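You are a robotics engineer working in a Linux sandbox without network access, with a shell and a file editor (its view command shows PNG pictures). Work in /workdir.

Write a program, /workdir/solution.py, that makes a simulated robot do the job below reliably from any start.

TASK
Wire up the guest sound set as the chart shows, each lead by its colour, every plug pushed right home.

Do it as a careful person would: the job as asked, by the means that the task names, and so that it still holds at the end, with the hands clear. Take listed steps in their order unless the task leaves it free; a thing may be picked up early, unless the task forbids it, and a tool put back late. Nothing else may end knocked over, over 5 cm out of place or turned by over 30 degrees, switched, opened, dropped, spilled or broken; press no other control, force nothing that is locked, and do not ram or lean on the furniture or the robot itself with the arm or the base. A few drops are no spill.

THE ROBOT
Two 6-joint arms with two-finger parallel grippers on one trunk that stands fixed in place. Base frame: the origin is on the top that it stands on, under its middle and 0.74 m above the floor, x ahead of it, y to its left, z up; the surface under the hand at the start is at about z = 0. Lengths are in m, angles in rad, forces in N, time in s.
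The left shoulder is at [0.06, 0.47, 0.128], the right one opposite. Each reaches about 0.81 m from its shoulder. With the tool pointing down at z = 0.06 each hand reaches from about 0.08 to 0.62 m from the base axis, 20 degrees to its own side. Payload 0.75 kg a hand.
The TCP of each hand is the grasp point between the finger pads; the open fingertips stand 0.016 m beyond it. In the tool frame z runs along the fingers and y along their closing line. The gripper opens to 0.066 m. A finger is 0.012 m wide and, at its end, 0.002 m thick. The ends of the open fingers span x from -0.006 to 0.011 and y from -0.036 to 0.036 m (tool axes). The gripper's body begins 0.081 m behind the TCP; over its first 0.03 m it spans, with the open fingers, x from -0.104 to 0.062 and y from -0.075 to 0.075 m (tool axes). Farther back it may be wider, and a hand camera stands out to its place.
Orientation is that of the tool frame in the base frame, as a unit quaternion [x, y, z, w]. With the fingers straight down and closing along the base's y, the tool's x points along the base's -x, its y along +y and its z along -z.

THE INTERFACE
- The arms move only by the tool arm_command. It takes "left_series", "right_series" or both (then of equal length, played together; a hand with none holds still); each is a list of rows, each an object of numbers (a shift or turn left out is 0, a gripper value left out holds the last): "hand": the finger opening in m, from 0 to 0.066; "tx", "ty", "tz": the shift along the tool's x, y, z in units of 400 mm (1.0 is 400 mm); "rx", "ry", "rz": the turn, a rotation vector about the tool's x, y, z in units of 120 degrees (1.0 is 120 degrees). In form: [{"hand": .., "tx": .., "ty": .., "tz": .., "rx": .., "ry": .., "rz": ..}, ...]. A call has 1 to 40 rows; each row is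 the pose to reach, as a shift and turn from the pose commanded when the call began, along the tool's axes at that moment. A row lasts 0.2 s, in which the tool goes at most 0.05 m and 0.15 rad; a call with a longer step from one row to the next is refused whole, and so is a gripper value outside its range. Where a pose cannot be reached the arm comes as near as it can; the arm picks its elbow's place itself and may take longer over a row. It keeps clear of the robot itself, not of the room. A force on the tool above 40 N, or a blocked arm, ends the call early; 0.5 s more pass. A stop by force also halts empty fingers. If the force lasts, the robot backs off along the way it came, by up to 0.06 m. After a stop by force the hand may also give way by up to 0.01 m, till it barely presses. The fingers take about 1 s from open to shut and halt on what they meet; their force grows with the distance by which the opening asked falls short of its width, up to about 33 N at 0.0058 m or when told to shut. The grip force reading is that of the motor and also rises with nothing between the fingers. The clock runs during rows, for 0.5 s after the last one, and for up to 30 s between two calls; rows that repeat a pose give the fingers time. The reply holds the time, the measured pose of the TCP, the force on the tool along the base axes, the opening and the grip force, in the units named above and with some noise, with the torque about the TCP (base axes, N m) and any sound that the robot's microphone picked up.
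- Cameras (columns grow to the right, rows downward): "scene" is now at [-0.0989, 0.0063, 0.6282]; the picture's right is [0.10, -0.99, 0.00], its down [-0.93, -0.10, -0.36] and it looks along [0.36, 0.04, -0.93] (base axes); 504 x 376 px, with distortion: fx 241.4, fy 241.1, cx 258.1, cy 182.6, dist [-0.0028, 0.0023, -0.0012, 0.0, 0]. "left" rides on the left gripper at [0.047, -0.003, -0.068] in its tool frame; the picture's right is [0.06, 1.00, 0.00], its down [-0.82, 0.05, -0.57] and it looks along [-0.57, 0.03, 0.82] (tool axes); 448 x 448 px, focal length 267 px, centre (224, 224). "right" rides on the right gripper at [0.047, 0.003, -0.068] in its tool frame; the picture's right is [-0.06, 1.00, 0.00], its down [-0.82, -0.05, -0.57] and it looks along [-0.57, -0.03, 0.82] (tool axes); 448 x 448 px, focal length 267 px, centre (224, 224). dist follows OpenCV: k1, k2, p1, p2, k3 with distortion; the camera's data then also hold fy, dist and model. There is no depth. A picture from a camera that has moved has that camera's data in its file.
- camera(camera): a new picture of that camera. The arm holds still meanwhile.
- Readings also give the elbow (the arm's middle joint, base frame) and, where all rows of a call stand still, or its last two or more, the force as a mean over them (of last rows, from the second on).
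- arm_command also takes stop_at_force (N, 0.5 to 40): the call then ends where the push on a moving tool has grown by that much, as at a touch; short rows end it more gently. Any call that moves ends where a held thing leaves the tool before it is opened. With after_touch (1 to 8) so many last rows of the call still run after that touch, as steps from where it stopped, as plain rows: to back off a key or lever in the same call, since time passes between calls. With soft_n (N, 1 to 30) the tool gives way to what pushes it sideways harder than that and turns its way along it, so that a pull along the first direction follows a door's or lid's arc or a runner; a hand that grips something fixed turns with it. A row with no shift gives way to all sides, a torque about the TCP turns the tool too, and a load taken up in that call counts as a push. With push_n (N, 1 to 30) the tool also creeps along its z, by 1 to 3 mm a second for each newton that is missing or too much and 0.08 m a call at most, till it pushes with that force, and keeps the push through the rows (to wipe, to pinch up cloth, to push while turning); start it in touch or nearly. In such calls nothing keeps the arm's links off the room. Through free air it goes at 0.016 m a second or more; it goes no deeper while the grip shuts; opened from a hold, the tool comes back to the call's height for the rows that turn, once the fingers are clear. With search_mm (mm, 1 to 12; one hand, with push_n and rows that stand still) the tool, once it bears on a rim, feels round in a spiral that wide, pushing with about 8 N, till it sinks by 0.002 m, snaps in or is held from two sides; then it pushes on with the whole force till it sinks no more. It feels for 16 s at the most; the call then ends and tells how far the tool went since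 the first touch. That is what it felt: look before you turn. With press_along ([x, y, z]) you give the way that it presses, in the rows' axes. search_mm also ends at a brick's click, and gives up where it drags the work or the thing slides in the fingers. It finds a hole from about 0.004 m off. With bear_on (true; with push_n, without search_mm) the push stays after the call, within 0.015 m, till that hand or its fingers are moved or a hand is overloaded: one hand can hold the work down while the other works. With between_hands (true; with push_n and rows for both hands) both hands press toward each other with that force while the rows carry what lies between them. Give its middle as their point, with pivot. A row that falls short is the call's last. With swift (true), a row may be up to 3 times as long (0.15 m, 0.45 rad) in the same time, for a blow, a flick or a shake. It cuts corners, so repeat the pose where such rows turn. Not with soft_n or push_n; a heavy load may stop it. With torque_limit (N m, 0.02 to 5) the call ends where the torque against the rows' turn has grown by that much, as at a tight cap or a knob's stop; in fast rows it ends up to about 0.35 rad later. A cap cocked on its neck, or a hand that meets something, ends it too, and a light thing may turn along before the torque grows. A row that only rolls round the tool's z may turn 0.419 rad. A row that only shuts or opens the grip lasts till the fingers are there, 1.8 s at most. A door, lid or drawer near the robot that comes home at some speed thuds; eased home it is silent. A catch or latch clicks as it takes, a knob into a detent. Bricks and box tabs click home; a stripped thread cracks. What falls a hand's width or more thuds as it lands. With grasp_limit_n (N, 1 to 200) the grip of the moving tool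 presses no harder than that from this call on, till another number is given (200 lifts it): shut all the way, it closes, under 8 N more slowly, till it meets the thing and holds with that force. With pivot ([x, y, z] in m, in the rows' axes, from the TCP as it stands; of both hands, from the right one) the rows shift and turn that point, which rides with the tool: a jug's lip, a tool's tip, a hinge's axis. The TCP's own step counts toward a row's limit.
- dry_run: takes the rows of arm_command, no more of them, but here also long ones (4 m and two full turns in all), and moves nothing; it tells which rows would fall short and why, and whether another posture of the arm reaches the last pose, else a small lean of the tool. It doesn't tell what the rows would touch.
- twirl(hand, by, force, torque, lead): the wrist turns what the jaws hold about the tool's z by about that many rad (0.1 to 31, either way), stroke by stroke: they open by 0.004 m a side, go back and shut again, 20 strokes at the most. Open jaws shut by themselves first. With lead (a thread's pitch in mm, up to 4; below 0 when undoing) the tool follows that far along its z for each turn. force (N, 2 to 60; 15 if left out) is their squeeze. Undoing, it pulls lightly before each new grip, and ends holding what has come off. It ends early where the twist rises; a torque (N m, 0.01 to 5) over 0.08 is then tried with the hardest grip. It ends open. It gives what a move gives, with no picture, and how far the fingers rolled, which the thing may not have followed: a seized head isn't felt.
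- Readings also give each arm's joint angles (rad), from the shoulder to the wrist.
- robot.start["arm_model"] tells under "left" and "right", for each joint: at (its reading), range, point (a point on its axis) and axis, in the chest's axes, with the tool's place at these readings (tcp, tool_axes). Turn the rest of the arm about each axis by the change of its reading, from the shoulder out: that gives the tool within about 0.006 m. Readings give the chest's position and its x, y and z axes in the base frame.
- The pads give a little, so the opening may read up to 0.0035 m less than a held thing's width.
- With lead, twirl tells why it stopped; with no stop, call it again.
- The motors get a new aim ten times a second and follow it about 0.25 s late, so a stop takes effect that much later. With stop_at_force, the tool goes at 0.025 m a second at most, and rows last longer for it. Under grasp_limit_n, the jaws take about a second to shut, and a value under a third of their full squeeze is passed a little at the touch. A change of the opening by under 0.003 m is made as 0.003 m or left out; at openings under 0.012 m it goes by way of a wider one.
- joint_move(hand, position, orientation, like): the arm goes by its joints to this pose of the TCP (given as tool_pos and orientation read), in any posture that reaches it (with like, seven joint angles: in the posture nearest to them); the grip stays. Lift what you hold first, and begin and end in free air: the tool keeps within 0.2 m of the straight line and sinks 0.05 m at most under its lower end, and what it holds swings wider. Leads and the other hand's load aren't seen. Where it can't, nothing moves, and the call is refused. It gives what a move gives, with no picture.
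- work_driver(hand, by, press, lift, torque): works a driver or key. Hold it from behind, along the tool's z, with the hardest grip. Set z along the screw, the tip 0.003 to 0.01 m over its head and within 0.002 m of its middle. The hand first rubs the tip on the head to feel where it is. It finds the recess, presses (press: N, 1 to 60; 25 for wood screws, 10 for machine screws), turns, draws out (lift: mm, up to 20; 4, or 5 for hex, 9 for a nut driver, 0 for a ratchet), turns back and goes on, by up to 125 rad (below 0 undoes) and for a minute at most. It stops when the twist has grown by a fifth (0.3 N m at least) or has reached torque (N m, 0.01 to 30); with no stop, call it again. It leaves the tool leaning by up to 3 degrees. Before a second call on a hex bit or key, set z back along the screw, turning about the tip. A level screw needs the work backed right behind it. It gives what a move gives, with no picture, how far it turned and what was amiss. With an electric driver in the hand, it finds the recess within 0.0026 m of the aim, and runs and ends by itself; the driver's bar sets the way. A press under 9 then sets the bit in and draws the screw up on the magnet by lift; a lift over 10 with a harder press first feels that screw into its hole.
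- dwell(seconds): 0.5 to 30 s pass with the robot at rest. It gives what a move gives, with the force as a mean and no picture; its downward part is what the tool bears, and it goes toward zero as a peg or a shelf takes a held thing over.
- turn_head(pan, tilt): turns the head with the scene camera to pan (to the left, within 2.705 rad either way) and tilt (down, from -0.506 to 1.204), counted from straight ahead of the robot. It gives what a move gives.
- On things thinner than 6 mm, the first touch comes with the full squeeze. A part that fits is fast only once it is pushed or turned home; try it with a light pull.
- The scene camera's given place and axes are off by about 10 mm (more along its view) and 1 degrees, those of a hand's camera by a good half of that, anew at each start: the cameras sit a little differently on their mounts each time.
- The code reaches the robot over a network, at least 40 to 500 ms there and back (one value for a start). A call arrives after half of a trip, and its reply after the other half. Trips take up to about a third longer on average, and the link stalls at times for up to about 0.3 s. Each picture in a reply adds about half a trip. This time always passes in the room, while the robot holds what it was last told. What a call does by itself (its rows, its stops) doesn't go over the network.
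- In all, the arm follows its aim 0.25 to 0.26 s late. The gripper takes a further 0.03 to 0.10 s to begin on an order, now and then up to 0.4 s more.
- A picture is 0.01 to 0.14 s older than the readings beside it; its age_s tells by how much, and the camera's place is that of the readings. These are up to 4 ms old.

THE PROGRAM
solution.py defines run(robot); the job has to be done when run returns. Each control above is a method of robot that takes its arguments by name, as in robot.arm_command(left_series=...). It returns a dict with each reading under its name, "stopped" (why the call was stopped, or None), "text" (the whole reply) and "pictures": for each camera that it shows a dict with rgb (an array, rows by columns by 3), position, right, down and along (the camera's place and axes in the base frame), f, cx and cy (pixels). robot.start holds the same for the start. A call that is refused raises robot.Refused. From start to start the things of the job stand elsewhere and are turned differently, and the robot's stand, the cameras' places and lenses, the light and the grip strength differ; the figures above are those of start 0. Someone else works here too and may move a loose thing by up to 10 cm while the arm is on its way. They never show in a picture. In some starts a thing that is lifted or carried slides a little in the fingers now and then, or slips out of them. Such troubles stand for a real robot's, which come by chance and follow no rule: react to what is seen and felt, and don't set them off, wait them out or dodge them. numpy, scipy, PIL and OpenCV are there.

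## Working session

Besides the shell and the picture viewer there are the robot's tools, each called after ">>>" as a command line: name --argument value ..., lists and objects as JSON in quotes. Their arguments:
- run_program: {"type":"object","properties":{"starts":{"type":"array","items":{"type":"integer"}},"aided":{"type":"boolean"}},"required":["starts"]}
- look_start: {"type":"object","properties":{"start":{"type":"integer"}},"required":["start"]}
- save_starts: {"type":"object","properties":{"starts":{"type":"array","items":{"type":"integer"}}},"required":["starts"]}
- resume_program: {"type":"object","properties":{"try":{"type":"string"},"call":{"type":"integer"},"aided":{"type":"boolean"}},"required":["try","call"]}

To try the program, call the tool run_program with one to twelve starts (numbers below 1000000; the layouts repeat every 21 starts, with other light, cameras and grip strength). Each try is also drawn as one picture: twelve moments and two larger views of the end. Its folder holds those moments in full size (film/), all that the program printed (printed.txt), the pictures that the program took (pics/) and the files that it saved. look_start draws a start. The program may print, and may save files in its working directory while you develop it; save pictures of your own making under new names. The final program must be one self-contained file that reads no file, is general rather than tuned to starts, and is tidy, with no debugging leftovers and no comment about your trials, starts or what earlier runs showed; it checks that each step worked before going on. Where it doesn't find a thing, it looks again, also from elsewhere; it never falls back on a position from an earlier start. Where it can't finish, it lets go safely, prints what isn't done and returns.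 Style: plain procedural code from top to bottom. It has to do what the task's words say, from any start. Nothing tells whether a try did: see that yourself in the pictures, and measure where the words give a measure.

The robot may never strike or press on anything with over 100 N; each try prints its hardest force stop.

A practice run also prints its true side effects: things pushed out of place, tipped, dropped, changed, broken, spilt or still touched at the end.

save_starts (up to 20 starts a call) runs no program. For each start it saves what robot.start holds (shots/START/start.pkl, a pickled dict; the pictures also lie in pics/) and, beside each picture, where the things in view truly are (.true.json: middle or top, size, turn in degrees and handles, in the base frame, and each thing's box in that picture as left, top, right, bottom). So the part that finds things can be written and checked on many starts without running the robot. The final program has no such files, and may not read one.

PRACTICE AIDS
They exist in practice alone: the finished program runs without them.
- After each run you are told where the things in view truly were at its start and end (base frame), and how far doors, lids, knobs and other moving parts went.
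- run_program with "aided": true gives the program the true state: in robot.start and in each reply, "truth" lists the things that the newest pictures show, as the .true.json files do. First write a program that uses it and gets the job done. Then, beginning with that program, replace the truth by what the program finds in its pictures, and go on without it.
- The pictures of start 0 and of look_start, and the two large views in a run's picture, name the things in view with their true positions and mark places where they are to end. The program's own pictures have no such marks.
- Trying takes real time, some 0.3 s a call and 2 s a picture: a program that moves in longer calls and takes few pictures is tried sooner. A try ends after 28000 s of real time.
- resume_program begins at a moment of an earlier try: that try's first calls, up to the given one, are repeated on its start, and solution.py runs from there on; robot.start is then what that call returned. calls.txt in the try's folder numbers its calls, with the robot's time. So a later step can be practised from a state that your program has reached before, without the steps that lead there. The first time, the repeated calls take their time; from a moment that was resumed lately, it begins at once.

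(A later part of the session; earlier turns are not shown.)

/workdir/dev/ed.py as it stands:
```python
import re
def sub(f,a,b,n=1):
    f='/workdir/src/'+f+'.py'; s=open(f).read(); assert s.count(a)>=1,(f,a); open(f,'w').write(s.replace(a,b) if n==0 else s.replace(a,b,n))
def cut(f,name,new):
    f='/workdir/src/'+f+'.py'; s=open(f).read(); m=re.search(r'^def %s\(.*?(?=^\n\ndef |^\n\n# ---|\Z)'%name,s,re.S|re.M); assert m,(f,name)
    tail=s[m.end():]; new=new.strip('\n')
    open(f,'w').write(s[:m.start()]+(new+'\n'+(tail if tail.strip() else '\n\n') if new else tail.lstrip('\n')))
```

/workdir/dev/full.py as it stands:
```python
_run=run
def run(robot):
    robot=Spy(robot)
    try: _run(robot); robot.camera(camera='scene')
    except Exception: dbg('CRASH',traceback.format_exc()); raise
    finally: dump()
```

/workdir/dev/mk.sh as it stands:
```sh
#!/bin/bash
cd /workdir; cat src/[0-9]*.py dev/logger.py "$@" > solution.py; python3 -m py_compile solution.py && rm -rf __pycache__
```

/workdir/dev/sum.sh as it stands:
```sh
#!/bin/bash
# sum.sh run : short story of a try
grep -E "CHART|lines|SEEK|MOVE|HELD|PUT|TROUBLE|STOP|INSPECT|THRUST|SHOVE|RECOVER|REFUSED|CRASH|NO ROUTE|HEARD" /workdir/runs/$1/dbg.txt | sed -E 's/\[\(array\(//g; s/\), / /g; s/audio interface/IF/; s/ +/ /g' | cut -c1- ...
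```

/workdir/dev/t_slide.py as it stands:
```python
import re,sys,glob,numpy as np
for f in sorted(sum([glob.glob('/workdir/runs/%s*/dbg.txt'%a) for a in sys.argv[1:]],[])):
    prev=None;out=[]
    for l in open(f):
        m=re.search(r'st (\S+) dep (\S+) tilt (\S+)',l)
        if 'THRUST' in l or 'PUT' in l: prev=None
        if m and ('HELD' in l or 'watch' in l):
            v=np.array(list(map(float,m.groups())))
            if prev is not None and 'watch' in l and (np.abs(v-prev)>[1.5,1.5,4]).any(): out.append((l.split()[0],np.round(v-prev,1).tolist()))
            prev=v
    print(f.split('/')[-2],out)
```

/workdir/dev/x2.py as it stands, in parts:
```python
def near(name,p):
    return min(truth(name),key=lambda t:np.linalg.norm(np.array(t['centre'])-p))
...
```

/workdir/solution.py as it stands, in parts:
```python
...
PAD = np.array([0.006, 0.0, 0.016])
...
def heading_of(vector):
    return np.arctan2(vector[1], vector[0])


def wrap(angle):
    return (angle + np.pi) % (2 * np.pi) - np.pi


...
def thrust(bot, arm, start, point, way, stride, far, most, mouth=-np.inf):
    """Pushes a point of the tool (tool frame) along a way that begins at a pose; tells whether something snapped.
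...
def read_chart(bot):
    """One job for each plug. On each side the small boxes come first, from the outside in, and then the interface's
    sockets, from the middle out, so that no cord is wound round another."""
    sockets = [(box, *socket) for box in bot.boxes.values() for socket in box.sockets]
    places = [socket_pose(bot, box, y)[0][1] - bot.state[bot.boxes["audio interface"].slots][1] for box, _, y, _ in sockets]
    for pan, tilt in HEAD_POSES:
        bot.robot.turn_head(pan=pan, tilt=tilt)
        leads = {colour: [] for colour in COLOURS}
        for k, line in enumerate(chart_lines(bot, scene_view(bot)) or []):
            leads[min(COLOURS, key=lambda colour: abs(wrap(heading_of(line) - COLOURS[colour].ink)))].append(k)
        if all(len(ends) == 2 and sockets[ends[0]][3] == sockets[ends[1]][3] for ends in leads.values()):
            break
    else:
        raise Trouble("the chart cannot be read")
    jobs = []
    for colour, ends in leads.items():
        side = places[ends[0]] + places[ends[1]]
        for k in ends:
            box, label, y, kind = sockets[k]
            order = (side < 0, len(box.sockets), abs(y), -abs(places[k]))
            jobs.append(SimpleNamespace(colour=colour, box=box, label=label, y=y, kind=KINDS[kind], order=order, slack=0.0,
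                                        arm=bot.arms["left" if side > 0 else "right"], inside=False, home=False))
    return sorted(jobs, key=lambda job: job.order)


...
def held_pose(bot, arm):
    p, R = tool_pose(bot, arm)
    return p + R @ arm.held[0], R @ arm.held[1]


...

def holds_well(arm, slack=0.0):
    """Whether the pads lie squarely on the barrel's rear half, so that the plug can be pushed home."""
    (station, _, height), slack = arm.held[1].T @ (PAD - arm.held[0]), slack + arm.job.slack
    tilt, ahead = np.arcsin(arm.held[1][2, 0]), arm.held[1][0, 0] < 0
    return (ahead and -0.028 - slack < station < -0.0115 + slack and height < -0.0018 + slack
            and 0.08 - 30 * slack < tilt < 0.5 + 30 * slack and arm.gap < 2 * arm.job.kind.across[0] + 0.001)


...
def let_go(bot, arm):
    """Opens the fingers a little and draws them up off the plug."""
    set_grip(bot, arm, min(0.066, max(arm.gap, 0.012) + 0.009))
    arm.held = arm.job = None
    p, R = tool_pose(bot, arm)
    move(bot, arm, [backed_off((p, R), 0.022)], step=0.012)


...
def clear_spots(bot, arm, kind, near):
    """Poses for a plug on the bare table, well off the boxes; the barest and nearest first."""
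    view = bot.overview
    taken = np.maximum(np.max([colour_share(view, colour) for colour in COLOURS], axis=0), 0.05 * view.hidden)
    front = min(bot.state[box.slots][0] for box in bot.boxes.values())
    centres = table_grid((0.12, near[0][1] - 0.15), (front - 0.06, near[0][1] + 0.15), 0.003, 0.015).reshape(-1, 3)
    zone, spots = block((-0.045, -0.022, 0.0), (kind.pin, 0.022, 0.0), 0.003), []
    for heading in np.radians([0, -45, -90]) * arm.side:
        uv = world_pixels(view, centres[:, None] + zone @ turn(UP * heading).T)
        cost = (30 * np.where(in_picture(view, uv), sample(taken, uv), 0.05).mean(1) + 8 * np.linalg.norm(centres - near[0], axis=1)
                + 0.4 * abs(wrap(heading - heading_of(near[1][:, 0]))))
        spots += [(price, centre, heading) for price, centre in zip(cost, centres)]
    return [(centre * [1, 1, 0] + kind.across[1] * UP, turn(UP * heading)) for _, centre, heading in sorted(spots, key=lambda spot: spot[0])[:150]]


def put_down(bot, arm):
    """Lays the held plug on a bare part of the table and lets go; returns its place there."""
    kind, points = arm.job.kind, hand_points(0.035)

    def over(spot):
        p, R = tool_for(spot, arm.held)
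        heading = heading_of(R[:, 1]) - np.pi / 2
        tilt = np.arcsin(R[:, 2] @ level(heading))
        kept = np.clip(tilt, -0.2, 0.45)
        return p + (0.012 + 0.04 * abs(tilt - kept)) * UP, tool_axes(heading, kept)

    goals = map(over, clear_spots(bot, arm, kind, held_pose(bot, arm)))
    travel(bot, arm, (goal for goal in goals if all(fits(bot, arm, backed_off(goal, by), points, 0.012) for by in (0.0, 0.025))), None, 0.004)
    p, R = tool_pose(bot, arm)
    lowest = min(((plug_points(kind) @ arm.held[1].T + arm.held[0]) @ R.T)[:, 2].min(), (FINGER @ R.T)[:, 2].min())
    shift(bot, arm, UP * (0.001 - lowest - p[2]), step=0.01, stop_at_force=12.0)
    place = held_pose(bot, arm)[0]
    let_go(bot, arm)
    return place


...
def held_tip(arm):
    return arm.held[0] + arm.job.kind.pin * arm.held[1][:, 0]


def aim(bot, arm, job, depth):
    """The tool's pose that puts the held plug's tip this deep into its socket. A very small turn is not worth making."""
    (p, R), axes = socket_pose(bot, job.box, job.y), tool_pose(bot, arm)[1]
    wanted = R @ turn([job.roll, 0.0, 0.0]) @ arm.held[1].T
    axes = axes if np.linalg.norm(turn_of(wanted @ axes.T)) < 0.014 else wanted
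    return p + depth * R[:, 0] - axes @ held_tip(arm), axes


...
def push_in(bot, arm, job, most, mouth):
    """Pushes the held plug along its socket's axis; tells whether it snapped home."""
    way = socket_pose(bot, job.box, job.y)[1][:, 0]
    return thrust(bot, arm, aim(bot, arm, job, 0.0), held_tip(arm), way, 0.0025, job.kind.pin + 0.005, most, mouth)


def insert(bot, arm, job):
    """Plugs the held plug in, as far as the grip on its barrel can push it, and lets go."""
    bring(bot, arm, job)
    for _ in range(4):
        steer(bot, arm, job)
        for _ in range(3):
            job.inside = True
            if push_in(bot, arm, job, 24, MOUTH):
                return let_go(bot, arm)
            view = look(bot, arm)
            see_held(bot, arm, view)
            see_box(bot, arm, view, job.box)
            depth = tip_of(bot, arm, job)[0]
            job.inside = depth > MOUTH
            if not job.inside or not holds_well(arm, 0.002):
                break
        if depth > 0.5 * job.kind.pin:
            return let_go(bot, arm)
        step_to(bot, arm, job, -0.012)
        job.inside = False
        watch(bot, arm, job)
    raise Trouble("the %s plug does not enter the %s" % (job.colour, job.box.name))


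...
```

```bash
cd /workdir && cat > /tmp/e.py <<'EOF'
exec(open('/workdir/dev/ed.py').read())
sub('80_pick','''    (station, _, height), slack = arm.held[1].T @ (PAD - arm.held[0]), slack + arm.job.slack
''','''    station, _, height = pad_on_plug(arm)
''')
sub('80_pick','''def holds_well(arm, slack=0.0):''','''def pad_on_plug(arm):
    return arm.held[1].T @ (PAD - arm.held[0])


def holds_well(arm, slack=0.0):''')
sub('80_pick','''height < -0.0018 + slack
''','''height < -0.0018 + slack + arm.job.slack
''')
sub('80_pick','''the barest and nearest first."""''','''the barest and nearest first, but not where it was laid before."""''')
sub('80_pick','''    for heading in np.radians([0, -45, -90]) * arm.side:
''','''    used = sum(np.exp(-((centres - place) ** 2).sum(1) / 0.06 ** 2) for place in arm.job.laid)
    for heading in np.radians([0, -45, -90]) * arm.side:
''')
sub('80_pick','''                + 0.4 * abs(wrap(heading - heading_of(near[1][:, 0]))))
''','''                + 0.4 * abs(wrap(heading - heading_of(near[1][:, 0]))) + used)
''')
sub('80_pick','''    place = held_pose(bot, arm)[0]
    let_go(bot, arm)
''','''    place = held_pose(bot, arm)[0]
    arm.job.laid.append(place)
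    let_go(bot, arm)
''')
sub('57_chart','order=order, slack=0.0,','order=order, slack=0.0, laid=[],')
sub('85_insert','''    return thrust(bot, arm, aim(bot, arm, job, 0.0), held_tip(arm), way, 0.0025, job.kind.pin + 0.005, most, mouth)
''','''    far = job.kind.pin + min(0.005, -0.01 - pad_on_plug(arm)[0])
    return thrust(bot, arm, aim(bot, arm, job, 0.0), held_tip(arm), way, 0.0025, far, most, mouth)
''')
sub('85_insert','''not holds_well(arm, 0.002):''','''not holds_well(arm):''')
EOF
python3 /tmp/e.py && dev/mk.sh dev/full.py && python3 -c "import ast;ast.parse(open('/workdir/solution.py').read())"; python3 -c "
for s in [1000,2345,77777,123456,500001,999999,31415,27182,86420,4242,650003,13579]: print(s,s%21)"
```

```text
1000 13
2345 14
77777 14
123456 18
500001 12
999999 0
31415 20
27182 8
86420 5
4242 0
650003 11
13579 13
```

>>> run_program --starts '[1050,2101,3152,42004,52505,63006,73507,210009,315010,420012,525015,630018]'

```text
start 1050: the program ran to its end; ended at 591 s after 455 calls; force stops 0; side effects: none; picture: runs/028_start1050/film.png
truly, at the start (base frame, m): yellow lead middle [0.189, 0.186, 0.003]; yellow plug middle [0.116, 0.069, 0.006], turned 144.0 degrees; yellow plug middle [0.149, 0.044, 0.006], turned 144.0 degrees; red lead middle [0.261, 0.361, 0.003]; red plug middle [0.237, 0.211, 0.007], turned 179.0 degrees; red plug middle [0.279, 0.21, 0.007], turned 179.0 degrees; blue lead middle [0.237, -0.149, 0.003]; blue plug middle [0.227, 0.002, 0.007], turned -4.0 degrees; blue plug middle [0.269, -0.001, 0.007], turned -4.0 degrees; purple lead middle [0.085, -0.179, 0.003]; purple plug middle [0.132, -0.046, 0.006], turned -28.0 degrees; purple plug middle [0.169, -0.066, 0.006], turned -28.0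 degrees; field recorder middle [0.366, -0.235, 0.031], turned -98.0 degrees; jingle player middle [0.366, 0.423, 0.032], turned -87.0 degrees; mic preamp middle [0.358, 0.292, 0.037], turned -83.0 degrees; audio interface middle [0.359, 0.101, 0.039], turned -92.0 degrees
truly, at the end (base frame, m): yellow lead middle [0.19, 0.298, 0.012]; yellow plug middle [0.318, 0.185, 0.03], turned -90.0 degrees; yellow plug middle [0.318, 0.425, 0.03], turned -90.0 degrees; red lead middle [0.181, 0.209, 0.014]; red plug middle [0.326, 0.13, 0.03], turned -90.0 degrees; red plug middle [0.325, 0.295, 0.03], turned -90.0 degrees; blue lead middle [0.181, -0.01, 0.013]; blue plug middle [0.326, 0.07, 0.03], turned -90.0 degrees; blue plug middle [0.326, -0.092, 0.03], turned -90.0 degrees; purple lead middle [0.192, -0.112, 0.013]; purple plug middle [0.316, 0.015, 0.03], turned -90.0 degrees; purple plug middle [0.315, -0.238, 0.03], turned -90.0 degrees; jingle player middle [0.381, 0.425, 0.032], turned -90.0 degrees; mic preamp middle [0.38, 0.295, 0.037], turned -90.0 degrees; field recorder middle [0.381, -0.238, 0.031], turned -90.0 degrees; audio interface middle [0.381, 0.1, 0.039], turned -90.0 degrees

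start 2101: the program ran to its end; ended at 705 s after 435 calls; force stops 0; side effects: none; picture: runs/028_start2101/film.png
truly, at the start (base frame, m): yellow lead middle [0.226, 0.295, 0.003]; yellow plug middle [0.145, 0.176, 0.006], turned 155.0 degrees; yellow plug middle [0.183, 0.158, 0.006], turned 155.0 degrees; red lead middle [0.288, 0.298, 0.035]; red plug middle [0.233, 0.164, 0.007], turned 171.0 degrees; red plug middle [0.275, 0.158, 0.007], turned 171.0 degrees; blue lead middle [0.17, -0.26, 0.003]; blue plug middle [0.238, -0.124, 0.007], turned -35.0 degrees; blue plug middle [0.273, -0.148, 0.007], turned -35.0 degrees; purple lead middle [0.084, -0.223, 0.003]; purple plug middle [0.103, -0.083, 0.006], turned -16.0 degrees; purple plug middle [0.143, -0.094, 0.006], turned -16.0 degrees; headphone amp middle [0.368, -0.179, 0.037], turned -91.0 degrees; mic preamp middle [0.368, 0.203, 0.037], turned -95.0 degrees; audio interface middle [0.38, 0.01, 0.039], turned -90.0 degrees; field recorder middle [0.38, -0.315, 0.031], turned -90.0 degrees
truly, at the end (base frame, m): yellow lead middle [0.189, 0.212, 0.015]; yellow plug middle [0.318, 0.095, 0.03], turned -90.0 degrees; yellow plug middle [0.318, 0.333, 0.03], turned -89.0 degrees; red lead middle [0.21, 0.182, 0.02]; red plug middle [0.326, 0.04, 0.03], turned -90.0 degrees; red plug middle [0.326, 0.202, 0.03], turned -90.0 degrees; blue lead middle [0.18, -0.103, 0.014]; blue plug middle [0.326, -0.02, 0.03], turned -90.0 degrees; blue plug middle [0.325, -0.179, 0.03], turned -90.0 degrees; purple lead middle [0.19, -0.197, 0.012]; purple plug middle [0.315, -0.075, 0.03], turned -90.0 degrees; purple plug middle [0.315, -0.315, 0.03], turned -90.0 degrees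; field recorder middle [0.381, -0.316, 0.031], turned -90.0 degrees; jingle player middle [0.381, 0.334, 0.032], turned -90.0 degrees; mic preamp middle [0.381, 0.202, 0.037], turned -90.0 degrees; headphone amp middle [0.381, -0.179, 0.037], turned -90.0 degrees

start 3152: the program ran to its end; ended at 621 s after 447 calls; force stops 0; side effects: none; picture: runs/028_start3152/film.png
truly, at the start (base frame, m): yellow lead middle [0.225, 0.239, 0.003]; yellow plug middle [0.256, 0.098, 0.006], turned -159.0 degrees; yellow plug middle [0.295, 0.113, 0.006], turned -159.0 degrees; red lead middle [0.349, 0.284, 0.003]; red plug middle [0.361, 0.135, 0.007], turned -173.0 degrees; red plug middle [0.403, 0.14, 0.007], turned -173.0 degrees; blue lead middle [0.319, -0.12, 0.003]; blue plug middle [0.331, 0.032, 0.007], turned -13.0 degrees; blue plug middle [0.372, 0.022, 0.007], turned -12.0 degrees; purple lead middle [0.237, -0.194, 0.003]; purple plug middle [0.232, -0.052, 0.006], turned -6.0 degrees; purple plug middle [0.273, -0.057, 0.006], turned -6.0 degrees; headphone amp middle [0.469, -0.127, 0.037], turned -81.0 degrees; field recorder middle [0.471, -0.261, 0.031], turned -90.0 degrees; audio interface middle [0.48, 0.06, 0.039], turned -90.0 degrees; mic preamp middle [0.448, 0.25, 0.037], turned -99.0 degrees
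truly, at the end (base frame, m): yellow lead middle [0.289, 0.264, 0.012]; yellow plug middle [0.418, 0.145, 0.03], turned -90.0 degrees; yellow plug middle [0.418, 0.381, 0.03], turned -90.0 degrees; red lead middle [0.28, 0.16, 0.013]; red plug middle [0.425, 0.09, 0.03], turned -90.0 degrees; red plug middle [0.425, 0.248, 0.03], turned -91.0 degrees; blue lead middle [0.281, -0.046, 0.013]; blue plug middle [0.426, 0.03, 0.03], turned -90.0 degrees; blue plug middle [0.426, -0.124, 0.03], turned -90.0 degrees; purple lead middle [0.289, -0.144, 0.013]; purple plug middle [0.415, -0.025, 0.03], turned -90.0 degrees; purple plug middle [0.415, -0.26, 0.03], turned -90.0 degrees; jingle player middle [0.481, 0.381, 0.032], turned -90.0 degrees; field recorder middle [0.481, -0.261, 0.031], turned -90.0 degrees; mic preamp middle [0.48, 0.247, 0.037], turned -91.0 degrees; headphone amp middle [0.481, -0.124, 0.037], turned -90.0 degrees

start 42004: the program ran to its end; ended at 673 s after 443 calls; force stops 0; side effects: none; picture: runs/028_start42004/film.png
truly, at the start (base frame, m): yellow lead middle [0.099, 0.192, 0.003]; yellow plug middle [0.097, 0.048, 0.006], turned -172.0 degrees; yellow plug middle [0.139, 0.054, 0.006], turned -172.0 degrees; red lead middle [0.219, 0.257, 0.003]; red plug middle [0.219, 0.106, 0.007], turned -172.0 degrees; red plug middle [0.26, 0.112, 0.007], turned -172.0 degrees; blue lead middle [0.297, -0.187, 0.041]; blue plug middle [0.254, -0.061, 0.007], turned -5.0 degrees; blue plug middle [0.297, -0.064, 0.007], turned -5.0 degrees; purple lead middle [0.211, -0.165, 0.003]; purple plug middle [0.131, -0.049, 0.006], turned 26.0 degrees; purple plug middle [0.169, -0.03, 0.006], turned 26.0 degrees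; mic preamp middle [0.37, 0.199, 0.037], turned -90.0 degrees; headphone amp middle [0.34, -0.186, 0.037], turned -99.0 degrees; audio interface middle [0.38, 0.01, 0.039], turned -90.0 degrees; jingle player middle [0.36, 0.337, 0.032], turned -95.0 degrees
truly, at the end (base frame, m): yellow lead middle [0.19, 0.216, 0.014]; yellow plug middle [0.318, 0.095, 0.03], turned -90.0 degrees; yellow plug middle [0.318, 0.336, 0.03], turned -90.0 degrees; red lead middle [0.181, 0.122, 0.012]; red plug middle [0.326, 0.04, 0.03], turned -90.0 degrees; red plug middle [0.325, 0.199, 0.03], turned -90.0 degrees; blue lead middle [0.204, -0.148, 0.022]; blue plug middle [0.326, -0.02, 0.03], turned -90.0 degrees; blue plug middle [0.326, -0.189, 0.03], turned -90.0 degrees; purple lead middle [0.193, -0.206, 0.013]; purple plug middle [0.315, -0.075, 0.03], turned -90.0 degrees; purple plug middle [0.315, -0.334, 0.03], turned -90.0 degrees; field recorder middle [0.381, -0.334, 0.031], turned -90.0 degrees; jingle player middle [0.381, 0.336, 0.032], turned -90.0 degrees; mic preamp middle [0.381, 0.199, 0.037], turned -90.0 degrees; headphone amp middle [0.381, -0.189, 0.037], turned -90.0 degrees

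start 52505: the program ran to its end; ended at 695 s after 451 calls; force stops 0; side effects: none; picture: runs/028_start52505/film.png
truly, at the start (base frame, m): yellow lead middle [0.256, 0.185, 0.003]; yellow plug middle [0.226, 0.042, 0.006], turned 177.0 degrees; yellow plug middle [0.268, 0.043, 0.006], turned 177.0 degrees; red lead middle [0.29, 0.29, 0.004]; red plug middle [0.265, 0.141, 0.007], turned 176.0 degrees; red plug middle [0.306, 0.139, 0.007], turned 177.0 degrees; blue lead middle [0.312, -0.188, 0.003]; blue plug middle [0.254, -0.049, 0.007], turned 16.0 degrees; blue plug middle [0.294, -0.036, 0.007], turned 17.0 degrees; purple lead middle [0.188, -0.185, 0.003]; purple plug middle [0.149, -0.049, 0.006], turned 8.0 degrees; purple plug middle [0.191, -0.044, 0.006], turned 8.0 degrees; headphone amp middle [0.425, -0.184, 0.037], turned -93.0 degrees; audio interface middle [0.401, 0.015, 0.039], turned -80.0 degrees; mic preamp middle [0.43, 0.205, 0.037], turned -90.0 degrees; field recorder middle [0.409, -0.317, 0.031], turned -93.0 degrees
truly, at the end (base frame, m): yellow lead middle [0.24, 0.218, 0.014]; yellow plug middle [0.368, 0.105, 0.03], turned -90.0 degrees; yellow plug middle [0.368, 0.335, 0.03], turned -90.0 degrees; red lead middle [0.25, 0.179, 0.013]; red plug middle [0.376, 0.05, 0.03], turned -90.0 degrees; red plug middle [0.376, 0.205, 0.03], turned -90.0 degrees; blue lead middle [0.241, -0.118, 0.014]; blue plug middle [0.375, -0.01, 0.03], turned -90.0 degrees; blue plug middle [0.376, -0.185, 0.03], turned -90.0 degrees; purple lead middle [0.242, -0.185, 0.013]; purple plug middle [0.366, -0.065, 0.03], turned -90.0 degrees; purple plug middle [0.366, -0.317, 0.03], turned -90.0 degrees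; jingle player middle [0.431, 0.335, 0.032], turned -90.0 degrees; field recorder middle [0.431, -0.318, 0.031], turned -90.0 degrees; mic preamp middle [0.431, 0.205, 0.037], turned -90.0 degrees; headphone amp middle [0.431, -0.185, 0.037], turned -90.0 degrees

start 63006: the program ran to its end; ended at 678 s after 485 calls; force stops 0; side effects: none; picture: runs/028_start63006/film.png
truly, at the start (base frame, m): yellow lead middle [0.228, 0.192, 0.003]; yellow plug middle [0.199, 0.064, 0.006], turned 154.0 degrees; yellow plug middle [0.236, 0.046, 0.006], turned 154.0 degrees; red lead middle [0.256, 0.329, 0.003]; red plug middle [0.253, 0.182, 0.007], turned 178.0 degrees; red plug middle [0.295, 0.181, 0.007], turned 178.0 degrees; blue lead middle [0.232, -0.186, 0.003]; blue plug middle [0.217, -0.035, 0.007], turned -2.0 degrees; blue plug middle [0.259, -0.037, 0.007], turned -2.0 degrees; purple lead middle [0.144, -0.119, 0.003]; purple plug middle [0.108, 0.018, 0.006], turned 6.0 degrees; purple plug middle [0.15, 0.022, 0.006], turned 6.0 degrees; mic preamp middle [0.355, 0.309, 0.037], turned -81.0 degrees; jingle player middle [0.38, 0.435, 0.032], turned -90.0 degrees; field recorder middle [0.361, -0.2, 0.031], turned -91.0 degrees; audio interface middle [0.38, 0.11, 0.039], turned -90.0 degrees
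truly, at the end (base frame, m): yellow lead middle [0.191, 0.302, 0.013]; yellow plug middle [0.318, 0.195, 0.03], turned -90.0 degrees; yellow plug middle [0.317, 0.434, 0.03], turned -90.0 degrees; red lead middle [0.182, 0.22, 0.012]; red plug middle [0.326, 0.14, 0.03], turned -90.0 degrees; red plug middle [0.325, 0.31, 0.03], turned -90.0 degrees; blue lead middle [0.181, 0.0, 0.014]; blue plug middle [0.326, 0.08, 0.03], turned -90.0 degrees; blue plug middle [0.326, -0.076, 0.03], turned -90.0 degrees; purple lead middle [0.188, -0.089, 0.012]; purple plug middle [0.315, 0.025, 0.03], turned -90.0 degrees; purple plug middle [0.315, -0.199, 0.03], turned -90.0 degrees; jingle player middle [0.38, 0.435, 0.032], turned -90.0 degrees; mic preamp middle [0.38, 0.31, 0.037], turned -90.0 degrees; field recorder middle [0.381, -0.199, 0.031], turned -90.0 degrees; audio interface middle [0.381, 0.11, 0.039], turned -90.0 degrees

start 73507: the program ran to its end; ended at 600 s after 428 calls; force stops 0; side effects: none; picture: runs/028_start73507/film.png
truly, at the start (base frame, m): yellow lead middle [0.142, 0.188, 0.003]; yellow plug middle [0.189, 0.052, 0.006], turned -152.0 degrees; yellow plug middle [0.226, 0.071, 0.006], turned -152.0 degrees; red lead middle [0.345, 0.276, 0.003]; red plug middle [0.325, 0.126, 0.007], turned -180.0 degrees; red plug middle [0.367, 0.126, 0.007], turned -180.0 degrees; blue lead middle [0.314, -0.194, 0.003]; blue plug middle [0.352, -0.047, 0.007], turned -22.0 degrees; blue plug middle [0.391, -0.063, 0.007], turned -22.0 degrees; purple lead middle [0.192, -0.251, 0.003]; purple plug middle [0.232, -0.115, 0.006], turned -25.0 degrees; purple plug middle [0.27, -0.133, 0.006], turned -25.0 degrees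; headphone amp middle [0.467, -0.172, 0.037], turned -90.0 degrees; mic preamp middle [0.464, 0.209, 0.037], turned -84.0 degrees; audio interface middle [0.48, 0.01, 0.039], turned -90.0 degrees; field recorder middle [0.458, -0.311, 0.031], turned -106.0 degrees
truly, at the end (base frame, m): yellow lead middle [0.292, 0.225, 0.014]; yellow plug middle [0.418, 0.095, 0.03], turned -90.0 degrees; yellow plug middle [0.418, 0.354, 0.03], turned -90.0 degrees; red lead middle [0.282, 0.127, 0.012]; red plug middle [0.425, 0.04, 0.03], turned -90.0 degrees; red plug middle [0.426, 0.21, 0.03], turned -90.0 degrees; blue lead middle [0.28, -0.095, 0.013]; blue plug middle [0.426, -0.02, 0.03], turned -90.0 degrees; blue plug middle [0.425, -0.171, 0.03], turned -90.0 degrees; purple lead middle [0.291, -0.199, 0.013]; purple plug middle [0.415, -0.075, 0.03], turned -90.0 degrees; purple plug middle [0.415, -0.321, 0.03], turned -91.0 degrees; jingle player middle [0.481, 0.354, 0.032], turned -90.0 degrees; field recorder middle [0.481, -0.321, 0.031], turned -90.0 degrees; mic preamp middle [0.481, 0.21, 0.037], turned -90.0 degrees; headphone amp middle [0.481, -0.171, 0.037], turned -90.0 degrees

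start 210009: the program ran to its end; ended at 638 s after 439 calls; force stops 0; side effects: none; picture: runs/028_start210009/film.png
truly, at the start (base frame, m): yellow lead middle [0.204, 0.333, 0.003]; yellow plug middle [0.177, 0.191, 0.006], turned 178.0 degrees; yellow plug middle [0.219, 0.19, 0.006], turned 175.0 degrees; red lead middle [0.249, 0.237, 0.004]; red plug middle [0.275, 0.088, 0.007], turned -163.0 degrees; red plug middle [0.314, 0.101, 0.007], turned -157.0 degrees; blue lead middle [0.29, -0.211, 0.003]; blue plug middle [0.291, -0.059, 0.007], turned -8.0 degrees; blue plug middle [0.333, -0.065, 0.007], turned -8.0 degrees; purple lead middle [0.124, -0.144, 0.003]; purple plug middle [0.139, -0.003, 0.006], turned -15.0 degrees; purple plug middle [0.179, -0.014, 0.006], turned -14.0 degrees; mic preamp middle [0.386, 0.25, 0.037], turned -97.0 degrees; headphone amp middle [0.428, -0.134, 0.037], turned -92.0 degrees; audio interface middle [0.418, 0.06, 0.039], turned -90.0 degrees; jingle player middle [0.4, 0.393, 0.032], turned -67.0 degrees
truly, at the end (base frame, m): yellow lead middle [0.244, 0.267, 0.014]; yellow plug middle [0.368, 0.145, 0.03], turned -90.0 degrees; yellow plug middle [0.367, 0.407, 0.03], turned -90.0 degrees; red lead middle [0.25, 0.22, 0.013]; red plug middle [0.376, 0.09, 0.03], turned -90.0 degrees; red plug middle [0.376, 0.249, 0.03], turned -90.0 degrees; blue lead middle [0.231, -0.056, 0.012]; blue plug middle [0.376, 0.03, 0.03], turned -90.0 degrees; blue plug middle [0.375, -0.135, 0.03], turned -90.0 degrees; purple lead middle [0.242, -0.154, 0.014]; purple plug middle [0.365, -0.025, 0.03], turned -90.0 degrees; purple plug middle [0.366, -0.28, 0.03], turned -90.0 degrees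; jingle player middle [0.431, 0.407, 0.032], turned -90.0 degrees; field recorder middle [0.431, -0.28, 0.031], turned -90.0 degrees; mic preamp middle [0.431, 0.249, 0.037], turned -90.0 degrees; headphone amp middle [0.431, -0.135, 0.037], turned -90.0 degrees

start 315010: the program ran to its end; ended at 664 s after 444 calls; force stops 0; side effects: none; picture: runs/028_start315010/film.png
truly, at the start (base frame, m): yellow lead middle [0.128, 0.184, 0.003]; yellow plug middle [0.078, 0.049, 0.006], turned 168.0 degrees; yellow plug middle [0.119, 0.04, 0.006], turned 168.0 degrees; red lead middle [0.231, 0.249, 0.003]; red plug middle [0.223, 0.098, 0.007], turned -175.0 degrees; red plug middle [0.265, 0.101, 0.007], turned -175.0 degrees; blue lead middle [0.241, -0.229, 0.003]; blue plug middle [0.209, -0.08, 0.007], turned 4.0 degrees; blue plug middle [0.251, -0.077, 0.007], turned 4.0 degrees; purple lead middle [0.108, -0.174, 0.003]; purple plug middle [0.128, -0.035, 0.006], turned -16.0 degrees; purple plug middle [0.168, -0.046, 0.006], turned -16.0 degrees; headphone amp middle [0.356, -0.185, 0.037], turned -92.0 degrees; mic preamp middle [0.38, 0.205, 0.037], turned -90.0 degrees; audio interface middle [0.348, 0.017, 0.039], turned -87.0 degrees; field recorder middle [0.35, -0.315, 0.031], turned -90.0 degrees
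truly, at the end (base frame, m): yellow lead middle [0.188, 0.219, 0.014]; yellow plug middle [0.318, 0.102, 0.03], turned -90.0 degrees; yellow plug middle [0.318, 0.335, 0.03], turned -90.0 degrees; red lead middle [0.181, 0.127, 0.012]; red plug middle [0.326, 0.047, 0.03], turned -90.0 degrees; red plug middle [0.326, 0.205, 0.03], turned -90.0 degrees; blue lead middle [0.191, -0.12, 0.014]; blue plug middle [0.326, -0.013, 0.03], turned -90.0 degrees; blue plug middle [0.326, -0.185, 0.03], turned -90.0 degrees; purple lead middle [0.19, -0.185, 0.012]; purple plug middle [0.315, -0.068, 0.03], turned -90.0 degrees; purple plug middle [0.315, -0.315, 0.03], turned -90.0 degrees; jingle player middle [0.381, 0.335, 0.032], turned -90.0 degrees; field recorder middle [0.381, -0.315, 0.031], turned -90.0 degrees; mic preamp middle [0.381, 0.205, 0.037], turned -90.0 degrees; headphone amp middle [0.381, -0.185, 0.037], turned -90.0 degrees

start 420012: the program ran to its end; ended at 613 s after 469 calls; force stops 0; side effects: none; picture: runs/028_start420012/film.png
truly, at the start (base frame, m): yellow lead middle [0.129, 0.25, 0.003]; yellow plug middle [0.134, 0.106, 0.006], turned -170.0 degrees; yellow plug middle [0.175, 0.113, 0.006], turned -170.0 degrees; red lead middle [0.231, 0.188, 0.003]; red plug middle [0.248, 0.038, 0.007], turned -166.0 degrees; red plug middle [0.288, 0.048, 0.007], turned -165.0 degrees; blue lead middle [0.217, -0.299, 0.003]; blue plug middle [0.23, -0.148, 0.007], turned -13.0 degrees; blue plug middle [0.272, -0.157, 0.007], turned -13.0 degrees; purple lead middle [0.107, -0.198, 0.003]; purple plug middle [0.096, -0.057, 0.006], turned -4.0 degrees; purple plug middle [0.138, -0.061, 0.006], turned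 -4.0 degrees; headphone amp middle [0.359, -0.178, 0.037], turned -99.0 degrees; mic preamp middle [0.322, 0.21, 0.037], turned -88.0 degrees; audio interface middle [0.379, 0.014, 0.039], turned -90.0 degrees; field recorder middle [0.346, -0.313, 0.031], turned -108.0 degrees
truly, at the end (base frame, m): yellow lead middle [0.189, 0.219, 0.012]; yellow plug middle [0.318, 0.099, 0.03], turned -90.0 degrees; yellow plug middle [0.318, 0.335, 0.03], turned -90.0 degrees; red lead middle [0.181, 0.126, 0.013]; red plug middle [0.326, 0.044, 0.03], turned -90.0 degrees; red plug middle [0.326, 0.209, 0.03], turned -90.0 degrees; blue lead middle [0.191, -0.12, 0.014]; blue plug middle [0.326, -0.016, 0.03], turned -90.0 degrees; blue plug middle [0.326, -0.18, 0.03], turned -90.0 degrees; purple lead middle [0.191, -0.19, 0.013]; purple plug middle [0.316, -0.071, 0.03], turned -90.0 degrees; purple plug middle [0.315, -0.324, 0.03], turned -91.0 degrees; jingle player middle [0.381, 0.335, 0.032], turned -90.0 degrees; field recorder middle [0.381, -0.324, 0.031], turned -90.0 degrees; mic preamp middle [0.381, 0.209, 0.037], turned -90.0 degrees; headphone amp middle [0.381, -0.18, 0.037], turned -90.0 degrees

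start 525015: the program ran to its end; ended at 679 s after 504 calls; force stops 1, the hardest at 43 N; side effects: none; picture: runs/028_start525015/film.png
truly, at the start (base frame, m): yellow lead middle [0.128, 0.241, 0.003]; yellow plug middle [0.102, 0.1, 0.006], turned 178.0 degrees; yellow plug middle [0.143, 0.098, 0.006], turned 178.0 degrees; red lead middle [0.226, 0.307, 0.003]; red plug middle [0.216, 0.156, 0.007], turned -176.0 degrees; red plug middle [0.257, 0.159, 0.007], turned -176.0 degrees; blue lead middle [0.208, -0.204, 0.003]; blue plug middle [0.198, -0.05, 0.007], turned -14.0 degrees; blue plug middle [0.239, -0.06, 0.007], turned -14.0 degrees; purple lead middle [0.077, -0.259, 0.003]; purple plug middle [0.128, -0.128, 0.006], turned -30.0 degrees; purple plug middle [0.165, -0.149, 0.006], turned -30.0 degrees; mic preamp middle [0.363, 0.205, 0.037], turned -91.0 degrees; headphone amp middle [0.346, -0.191, 0.037], turned -92.0 degrees; audio interface middle [0.361, 0.018, 0.039], turned -86.0 degrees; jingle player middle [0.326, 0.331, 0.032], turned -97.0 degrees
truly, at the end (base frame, m): yellow lead middle [0.187, 0.22, 0.013]; yellow plug middle [0.318, 0.106, 0.03], turned -90.0 degrees; yellow plug middle [0.318, 0.33, 0.03], turned -90.0 degrees; red lead middle [0.163, 0.139, 0.02]; red plug middle [0.326, 0.05, 0.03], turned -90.0 degrees; red plug middle [0.282, 0.218, 0.03], turned -94.0 degrees; blue lead middle [0.183, -0.109, 0.013]; blue plug middle [0.326, -0.01, 0.03], turned -90.0 degrees; blue plug middle [0.326, -0.191, 0.03], turned -90.0 degrees; purple lead middle [0.193, -0.196, 0.012]; purple plug middle [0.315, -0.065, 0.03], turned -90.0 degrees; purple plug middle [0.315, -0.324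, 0.03], turned -89.0 degrees; field recorder middle [0.381, -0.324, 0.031], turned -90.0 degrees; jingle player middle [0.381, 0.33, 0.032], turned -90.0 degrees; mic preamp middle [0.337, 0.213, 0.037], turned -95.0 degrees; headphone amp middle [0.381, -0.191, 0.037], turned -90.0 degrees

start 630018: the program ran to its end; ended at 587 s after 438 calls; force stops 0; side effects: none; picture: runs/028_start630018/film.png
truly, at the start (base frame, m): yellow lead middle [0.212, 0.251, 0.003]; yellow plug middle [0.115, 0.142, 0.006], turned 150.0 degrees; yellow plug middle [0.152, 0.122, 0.006], turned 150.0 degrees; red lead middle [0.26, 0.212, 0.004]; red plug middle [0.208, 0.071, 0.007], turned 163.0 degrees; red plug middle [0.249, 0.06, 0.007], turned 169.0 degrees; blue lead middle [0.191, -0.174, 0.005]; blue plug middle [0.203, -0.022, 0.007], turned -11.0 degrees; blue plug middle [0.244, -0.032, 0.007], turned -11.0 degrees; purple lead middle [0.178, -0.191, 0.004]; purple plug middle [0.103, -0.07, 0.006], turned 21.0 degrees; purple plug middle [0.142, -0.056, 0.006], turned 24.0 degrees; headphone amp middle [0.347, -0.182, 0.037], turned -97.0 degrees; mic preamp middle [0.369, 0.197, 0.037], turned -100.0 degrees; audio interface middle [0.339, 0.008, 0.039], turned -89.0 degrees; wiring chart middle [0.547, 0.0, 0.139], turned -89.0 degrees
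truly, at the end (base frame, m): yellow lead middle [0.252, 0.24, 0.015]; yellow plug middle [0.318, 0.093, 0.03], turned -91.0 degrees; yellow plug middle [0.318, 0.354, 0.03], turned -89.0 degrees; red lead middle [0.246, 0.167, 0.016]; red plug middle [0.326, 0.038, 0.03], turned -90.0 degrees; red plug middle [0.326, 0.193, 0.03], turned -90.0 degrees; blue lead middle [0.194, -0.144, 0.013]; blue plug middle [0.326, -0.023, 0.03], turned -90.0 degrees; blue plug middle [0.326, -0.183, 0.03], turned -90.0 degrees; purple lead middle [0.19, -0.189, 0.014]; purple plug middle [0.316, -0.078, 0.03], turned -90.0 degrees; purple plug middle [0.315, -0.312, 0.03], turned -90.0 degrees; jingle player middle [0.381, 0.354, 0.032], turned -90.0 degrees; field recorder middle [0.381, -0.312, 0.031], turned -90.0 degrees; headphone amp middle [0.381, -0.183, 0.037], turned -90.0 degrees; mic preamp middle [0.381, 0.193, 0.037], turned -90.0 degrees
```

```bash
cd /workdir; for r in runs/028_*; do echo "== $r"; dev/sum.sh $(basename $r) | grep -E "TROUBLE|SHOVE|MOVE|STOP|NO ROUTE|THRUST F|PINCH|False$|PUT" | grep -v "^\[[345].\] STOP" | cut -c1-140; done; python3 dev/t_slide.py 028 | grep -v "\[\]"; sed -n '/^\[1[3-9][0-9]\] CONNECT red/,/CONNECT purple/p' runs/028_start525015/dbg.txt | grep -v "push\|watch" | cut -c1-150 | head -90
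```

```text
== runs/028_start1050
[328] THRUST False
[339] THRUST False
[340] TROUBLE in connect the blue plug is not in the fingers
[381] STOP stopped in row 2 (right hand): the arm was blocked; the commanded pose is now the measured one
[382] THRUST False
== runs/028_start210009
== runs/028_start2101
[171] grasp MOVE st -19 gap 28 tilt 3 lean 0 floor 5.7 turn 0 cords 317
[177] HELD st -18.3 dep 1.0 tilt 0.6 yaw -0.0 roll 0.0 gap 13.1 False
[181] PUT DOWN [194.2 183.1 7.5]
== runs/028_start315010
[228] HELD st -21.2 dep 1.6 tilt 20.2 yaw 0.0 roll 0.0 gap 10.6 False
[232] PUT DOWN [118.3 23.3 6.6]
== runs/028_start3152
[219] grasp MOVE st -38 gap 20 tilt 15 lean 0 floor 0.3 turn 0 cords 407
[224] HELD st -37.7 dep 3.8 tilt 14.5 yaw -0.0 roll 0.0 gap 6.6 False
[228] PUT DOWN [285.1 151.7 5.2]
== runs/028_start420012
[422] THRUST False
== runs/028_start42004
[296] HELD st -16.2 dep 1.6 tilt 7.0 yaw 0.2 roll 0.0 gap 12.6 False
[300] PUT DOWN [207.1 -62.9 7.4]
== runs/028_start525015
[228] grasp MOVE st -38 gap 20 tilt 15 lean 0 floor 0.3 turn 0 cords 612
[235] HELD st -37.4 dep 4.1 tilt 14.3 yaw 0.0 roll 0.0 gap 6.3 False
[239] PUT DOWN [136.8 201.8 8.6]
[246] grasp MOVE st -38 gap 12 tilt 15 lean 6 floor 0.3 turn 0 cords 381
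[253] HELD st -36.1 dep 2.6 tilt 13.5 yaw 0.0 roll 0.0 gap 3.2 False
[257] PUT DOWN [121.6 118.8 7.9]
[328] SHOVE
[345] STOP stopped in row 2 (right hand): the force on the tool passed its limit at 43 N (the readings are from after the
[346] THRUST False
== runs/028_start52505
[221] grasp MOVE st -19 gap 26 tilt 3 lean 0 floor 4.7 turn 0 cords 489
[226] HELD st -18.7 dep 0.9 tilt 2.1 yaw -0.0 roll 0.0 gap 11.0 False
[230] PUT DOWN [224.3 131.5 7.2]
== runs/028_start630018
== runs/028_start63006
[146] HELD st -19.8 dep -2.5 tilt 14.3 yaw 1.2 roll -0.0 gap 12.3 False
[150] PUT DOWN [224.5 178.9 7.9]
[301] THRUST False
[442] THRUST False
== runs/028_start73507
[135] CONNECT red mic preamp
[137] see_box mic preamp True ((62, 74), (28, 28), (12, 12)) 0.7 [331.  205.5   0.3]
[137] INSPECT red mic preamp False out 15.0 (0, 66) [] []
[139]  find [('1.20', '[265.  156.6   6.9] h-83 p0'), ('1.19', '[223.  153.6   6.9] h-83 p0'), ('0.63', '[253.1 215.9   6.9] h105 p0'), ('0.61', '[211
[139]   lying [264.4 156.3   2.9] h-85 p-3 (66, 66)
[139]   lying [222.  153.1   3.5] h-85 p-2 (66, 66)
[139] SEEK red mic preamp [264.4 156.3   2.9] h-85 p-3
[139]   grasp firm st -19 gap 28 tilt 15 lean 0 floor 0.3 turn 0 cords 0
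[141]   lying [260.9 158.4   6.3] h-85 p0 (66, 66)
[141]   grasp firm st -19 gap 28 tilt 15 lean 0 floor 0.3 turn 0 cords 0
[143]   lying [261.2 158.7   7. ] h-85 p0 (64, 64)
[144]   settled [ 0.8 -0.4  0.1] [ 0.  -0.5  2.2]
[145]   closed st -17.1 dep 5.2 tilt 14.6 yaw 0.0 roll 0.0 gap 12.4
[147]   HELD st -17.4 dep 5.8 tilt 14.4 yaw 0.4 roll 0.0 gap 12.4 True
[171] HEARD snap
[172]   THRUST True
[176] see_box mic preamp True ((62, 71), (14, 14), (0, 0)) 1.1 [331.4 205.   -0.2]
[176] INSPECT red mic preamp True out 0.0 (64, 64) [] []
[176] CONNECT red audio interface
[178] see_box audio interface True ((54, 65), (50, 50), (15, 15)) 0.6 [332.   20.2   0.2]
[178] INSPECT red audio interface False out 12.3 (4, 66) [] []
[180]  find [('1.19', '[230.  146.    6.9] h-60 p0'), ('0.67', '[196.9 196.4   6.9] h128 p0')]
[180]   lying [227.8 145.5   3.3] h-63 p-1 (66, 66)
[180] SEEK red audio interface [227.8 145.5   3.3] h-63 p-1
[180]   grasp firm st -19 gap 28 tilt 15 lean 0 floor 0.3 turn 0 cords 0
[182]   lying [224.9 147.9   6.1] h-62 p1 (66, 66)
[182]   grasp firm st -19 gap 28 tilt 15 lean 0 floor 0.3 turn 0 cords 0
[184]   lying [224.7 148.    6.3] h-62 p2 (63, 63)
[185]   settled [-1.2  0.1  0.2] [ 1.2 -1.5  2.5]
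[186]   closed st -18.4 dep 5.0 tilt 13.4 yaw -0.0 roll 0.0 gap 12.4
[188]   HELD st -17.7 dep 5.8 tilt 14.2 yaw 0.1 roll 0.0 gap 12.4 True
[213] HEARD snap
[214]   THRUST True
[218] see_box audio interface True ((50, 61), (28, 28), (0, 0)) 2.7 [331.9  19.9   0.4]
[218] INSPECT red audio interface True out -0.3 (66, 66) [] []
[218] CONNECT yellow audio interface
[220] see_box audio interface True ((58, 68), (35, 35), (12, 12)) 0.8 [331.9  19.8   0.4]
[220] INSPECT yellow audio interface False out 3.2 (2, 66) [] []
[222]  find [('0.91', '[103.1 133.9   5.9] h105 p0'), ('0.73', '[288.5 339.9   5.9] h0 p0'), ('0.68', '[203.1 344.8   5.9] h172 p0'), ('0.67', '[ 62.6
[222]   lying None (25, 42)
[225]  find [('1.00', '[106.   92.6   5.9] h-83 p0'), ('0.90', '[ 74.5 369.4   5.9] h165 p0'), ('0.77', '[224.1 341.    5.9] h-172 p0'), ('0.76', '[29
[225]   lying [107.   91.8   0.8] h-79 p-3 (62, 67)
[225]   lying None (25, 66)
[225]   lying None (11, 45)
[225]   lying None (14, 66)
[225] SEEK yellow audio interface [107.   91.8   0.8] h-79 p-3
[225]   grasp firm st -19 gap 26 tilt 15 lean 0 floor 0.3 turn 0 cords 0
[228]   lying [107.8  94.9   4. ] h-79 p1 (60, 66)
[228]   grasp MOVE st -38 gap 20 tilt 15 lean 0 floor 0.3 turn 0 cords 612
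[230]   lying [108.5  94.5   4.8] h-79 p1 (54, 62)
[233]   settled [0.4 0.6 0.2] [ 0.2 -3.6  0.6]
[234]   closed st -37.4 dep 4.1 tilt 14.3 yaw 0.0 roll 0.0 gap 6.3
[235]   HELD st -37.4 dep 4.1 tilt 14.3 yaw 0.0 roll 0.0 gap 6.3 False
[239] PUT DOWN [136.8 201.8   8.6]
[241]  find [('0.75', '[118.7 215.3   5.9] h-67 p0'), ('0.73', '[230.1 349.6   5.9] h172 p0'), ('0.69', '[289.9 342.7   5.9] h-8 p0'), ('0.67', '[ 81.
[244]  find [('1.28', '[131.  191.5   5.9] h-60 p0'), ('0.78', '[240.6 356.4   5.9] h172 p0'), ('0.78', '[ 97.9 241.9   5.9] h128 p0'), ('0.67', '[300
[244]   lying [130.7 191.4   1.9] h-61 p-1 (64, 64)
[244]   lying None (20, 38)
[244]   lying None (16, 65)
[244]   lying None (16, 66)
[244] SEEK yellow audio interface [130.7 191.4   1.9] h-61 p-1
[244]   grasp firm st -19 gap 26 tilt 15 lean 0 floor 0.3 turn 0 cords 0
[246]   lying [132.5 190.5   3.5] h-64 p1 (60, 66)
[246]   grasp MOVE st -38 gap 12 tilt 15 lean 6 floor 0.3 turn 0 cords 381
[248]   lying [132.4 189.4   4.6] h-65 p2 (58, 65)
[251]   settled [ 0.1 -1.   0.9] [-1.1  2.6 12.1]
[252]   closed st -36.1 dep 2.6 tilt 13.5 yaw 0.0 roll 0.0 gap 3.4
[253]   HELD st -36.1 dep 2.6 tilt 13.5 yaw 0.0 roll 0.0 gap 3.2 False
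[257] PUT DOWN [121.6 118.8   7.9]
[259]  find [('1.13', '[135.2 113.2   5.9] h-67 p0'), ('0.71', '[264.4 336.6   5.9] h-8 p0'), ('0.71', '[159.5 343.    5.9] h-180 p0'), ('0.70', '[192
[259]   lying [132.1 112.    0.8] h-67 p-3 (59, 59)
[259] SEEK yellow audio interface [132.1 112.    0.8] h-67 p-3
[259]   grasp firm st -19 gap 26 tilt 15 lean 0 floor 0.3 turn 0 cords 0
[261]   lying [131.8 114.9   4.8] h-65 p2 (66, 66)
[261]   grasp firm st -19 gap 26 tilt 15 lean 0 floor 0.3 turn 0 cords 572
[263]   lying [131.  116.1   5.5] h-65 p2 (65, 65)
[264]   settled [-1.  -0.6  0.1] [-0.3  1.2  3.7]
[265]   closed st -17.9 dep 4.2 tilt 12.6 yaw 0.0 roll 0.0 gap 10.3
[267]   HELD st -18.1 dep 4.1 tilt 12.7 yaw 0.1 roll -0.0 gap 10.3 True
[289] HEARD snap
[290]   THRUST True
[294] see_box audio interface True ((56, 65), (30, 30), (0, 0)) 2.8 [331.8  19.5   0.6]
[294] INSPECT yellow audio interface True out -0.4 (66, 66) [] []
[294] CONNECT purple field recorder
```

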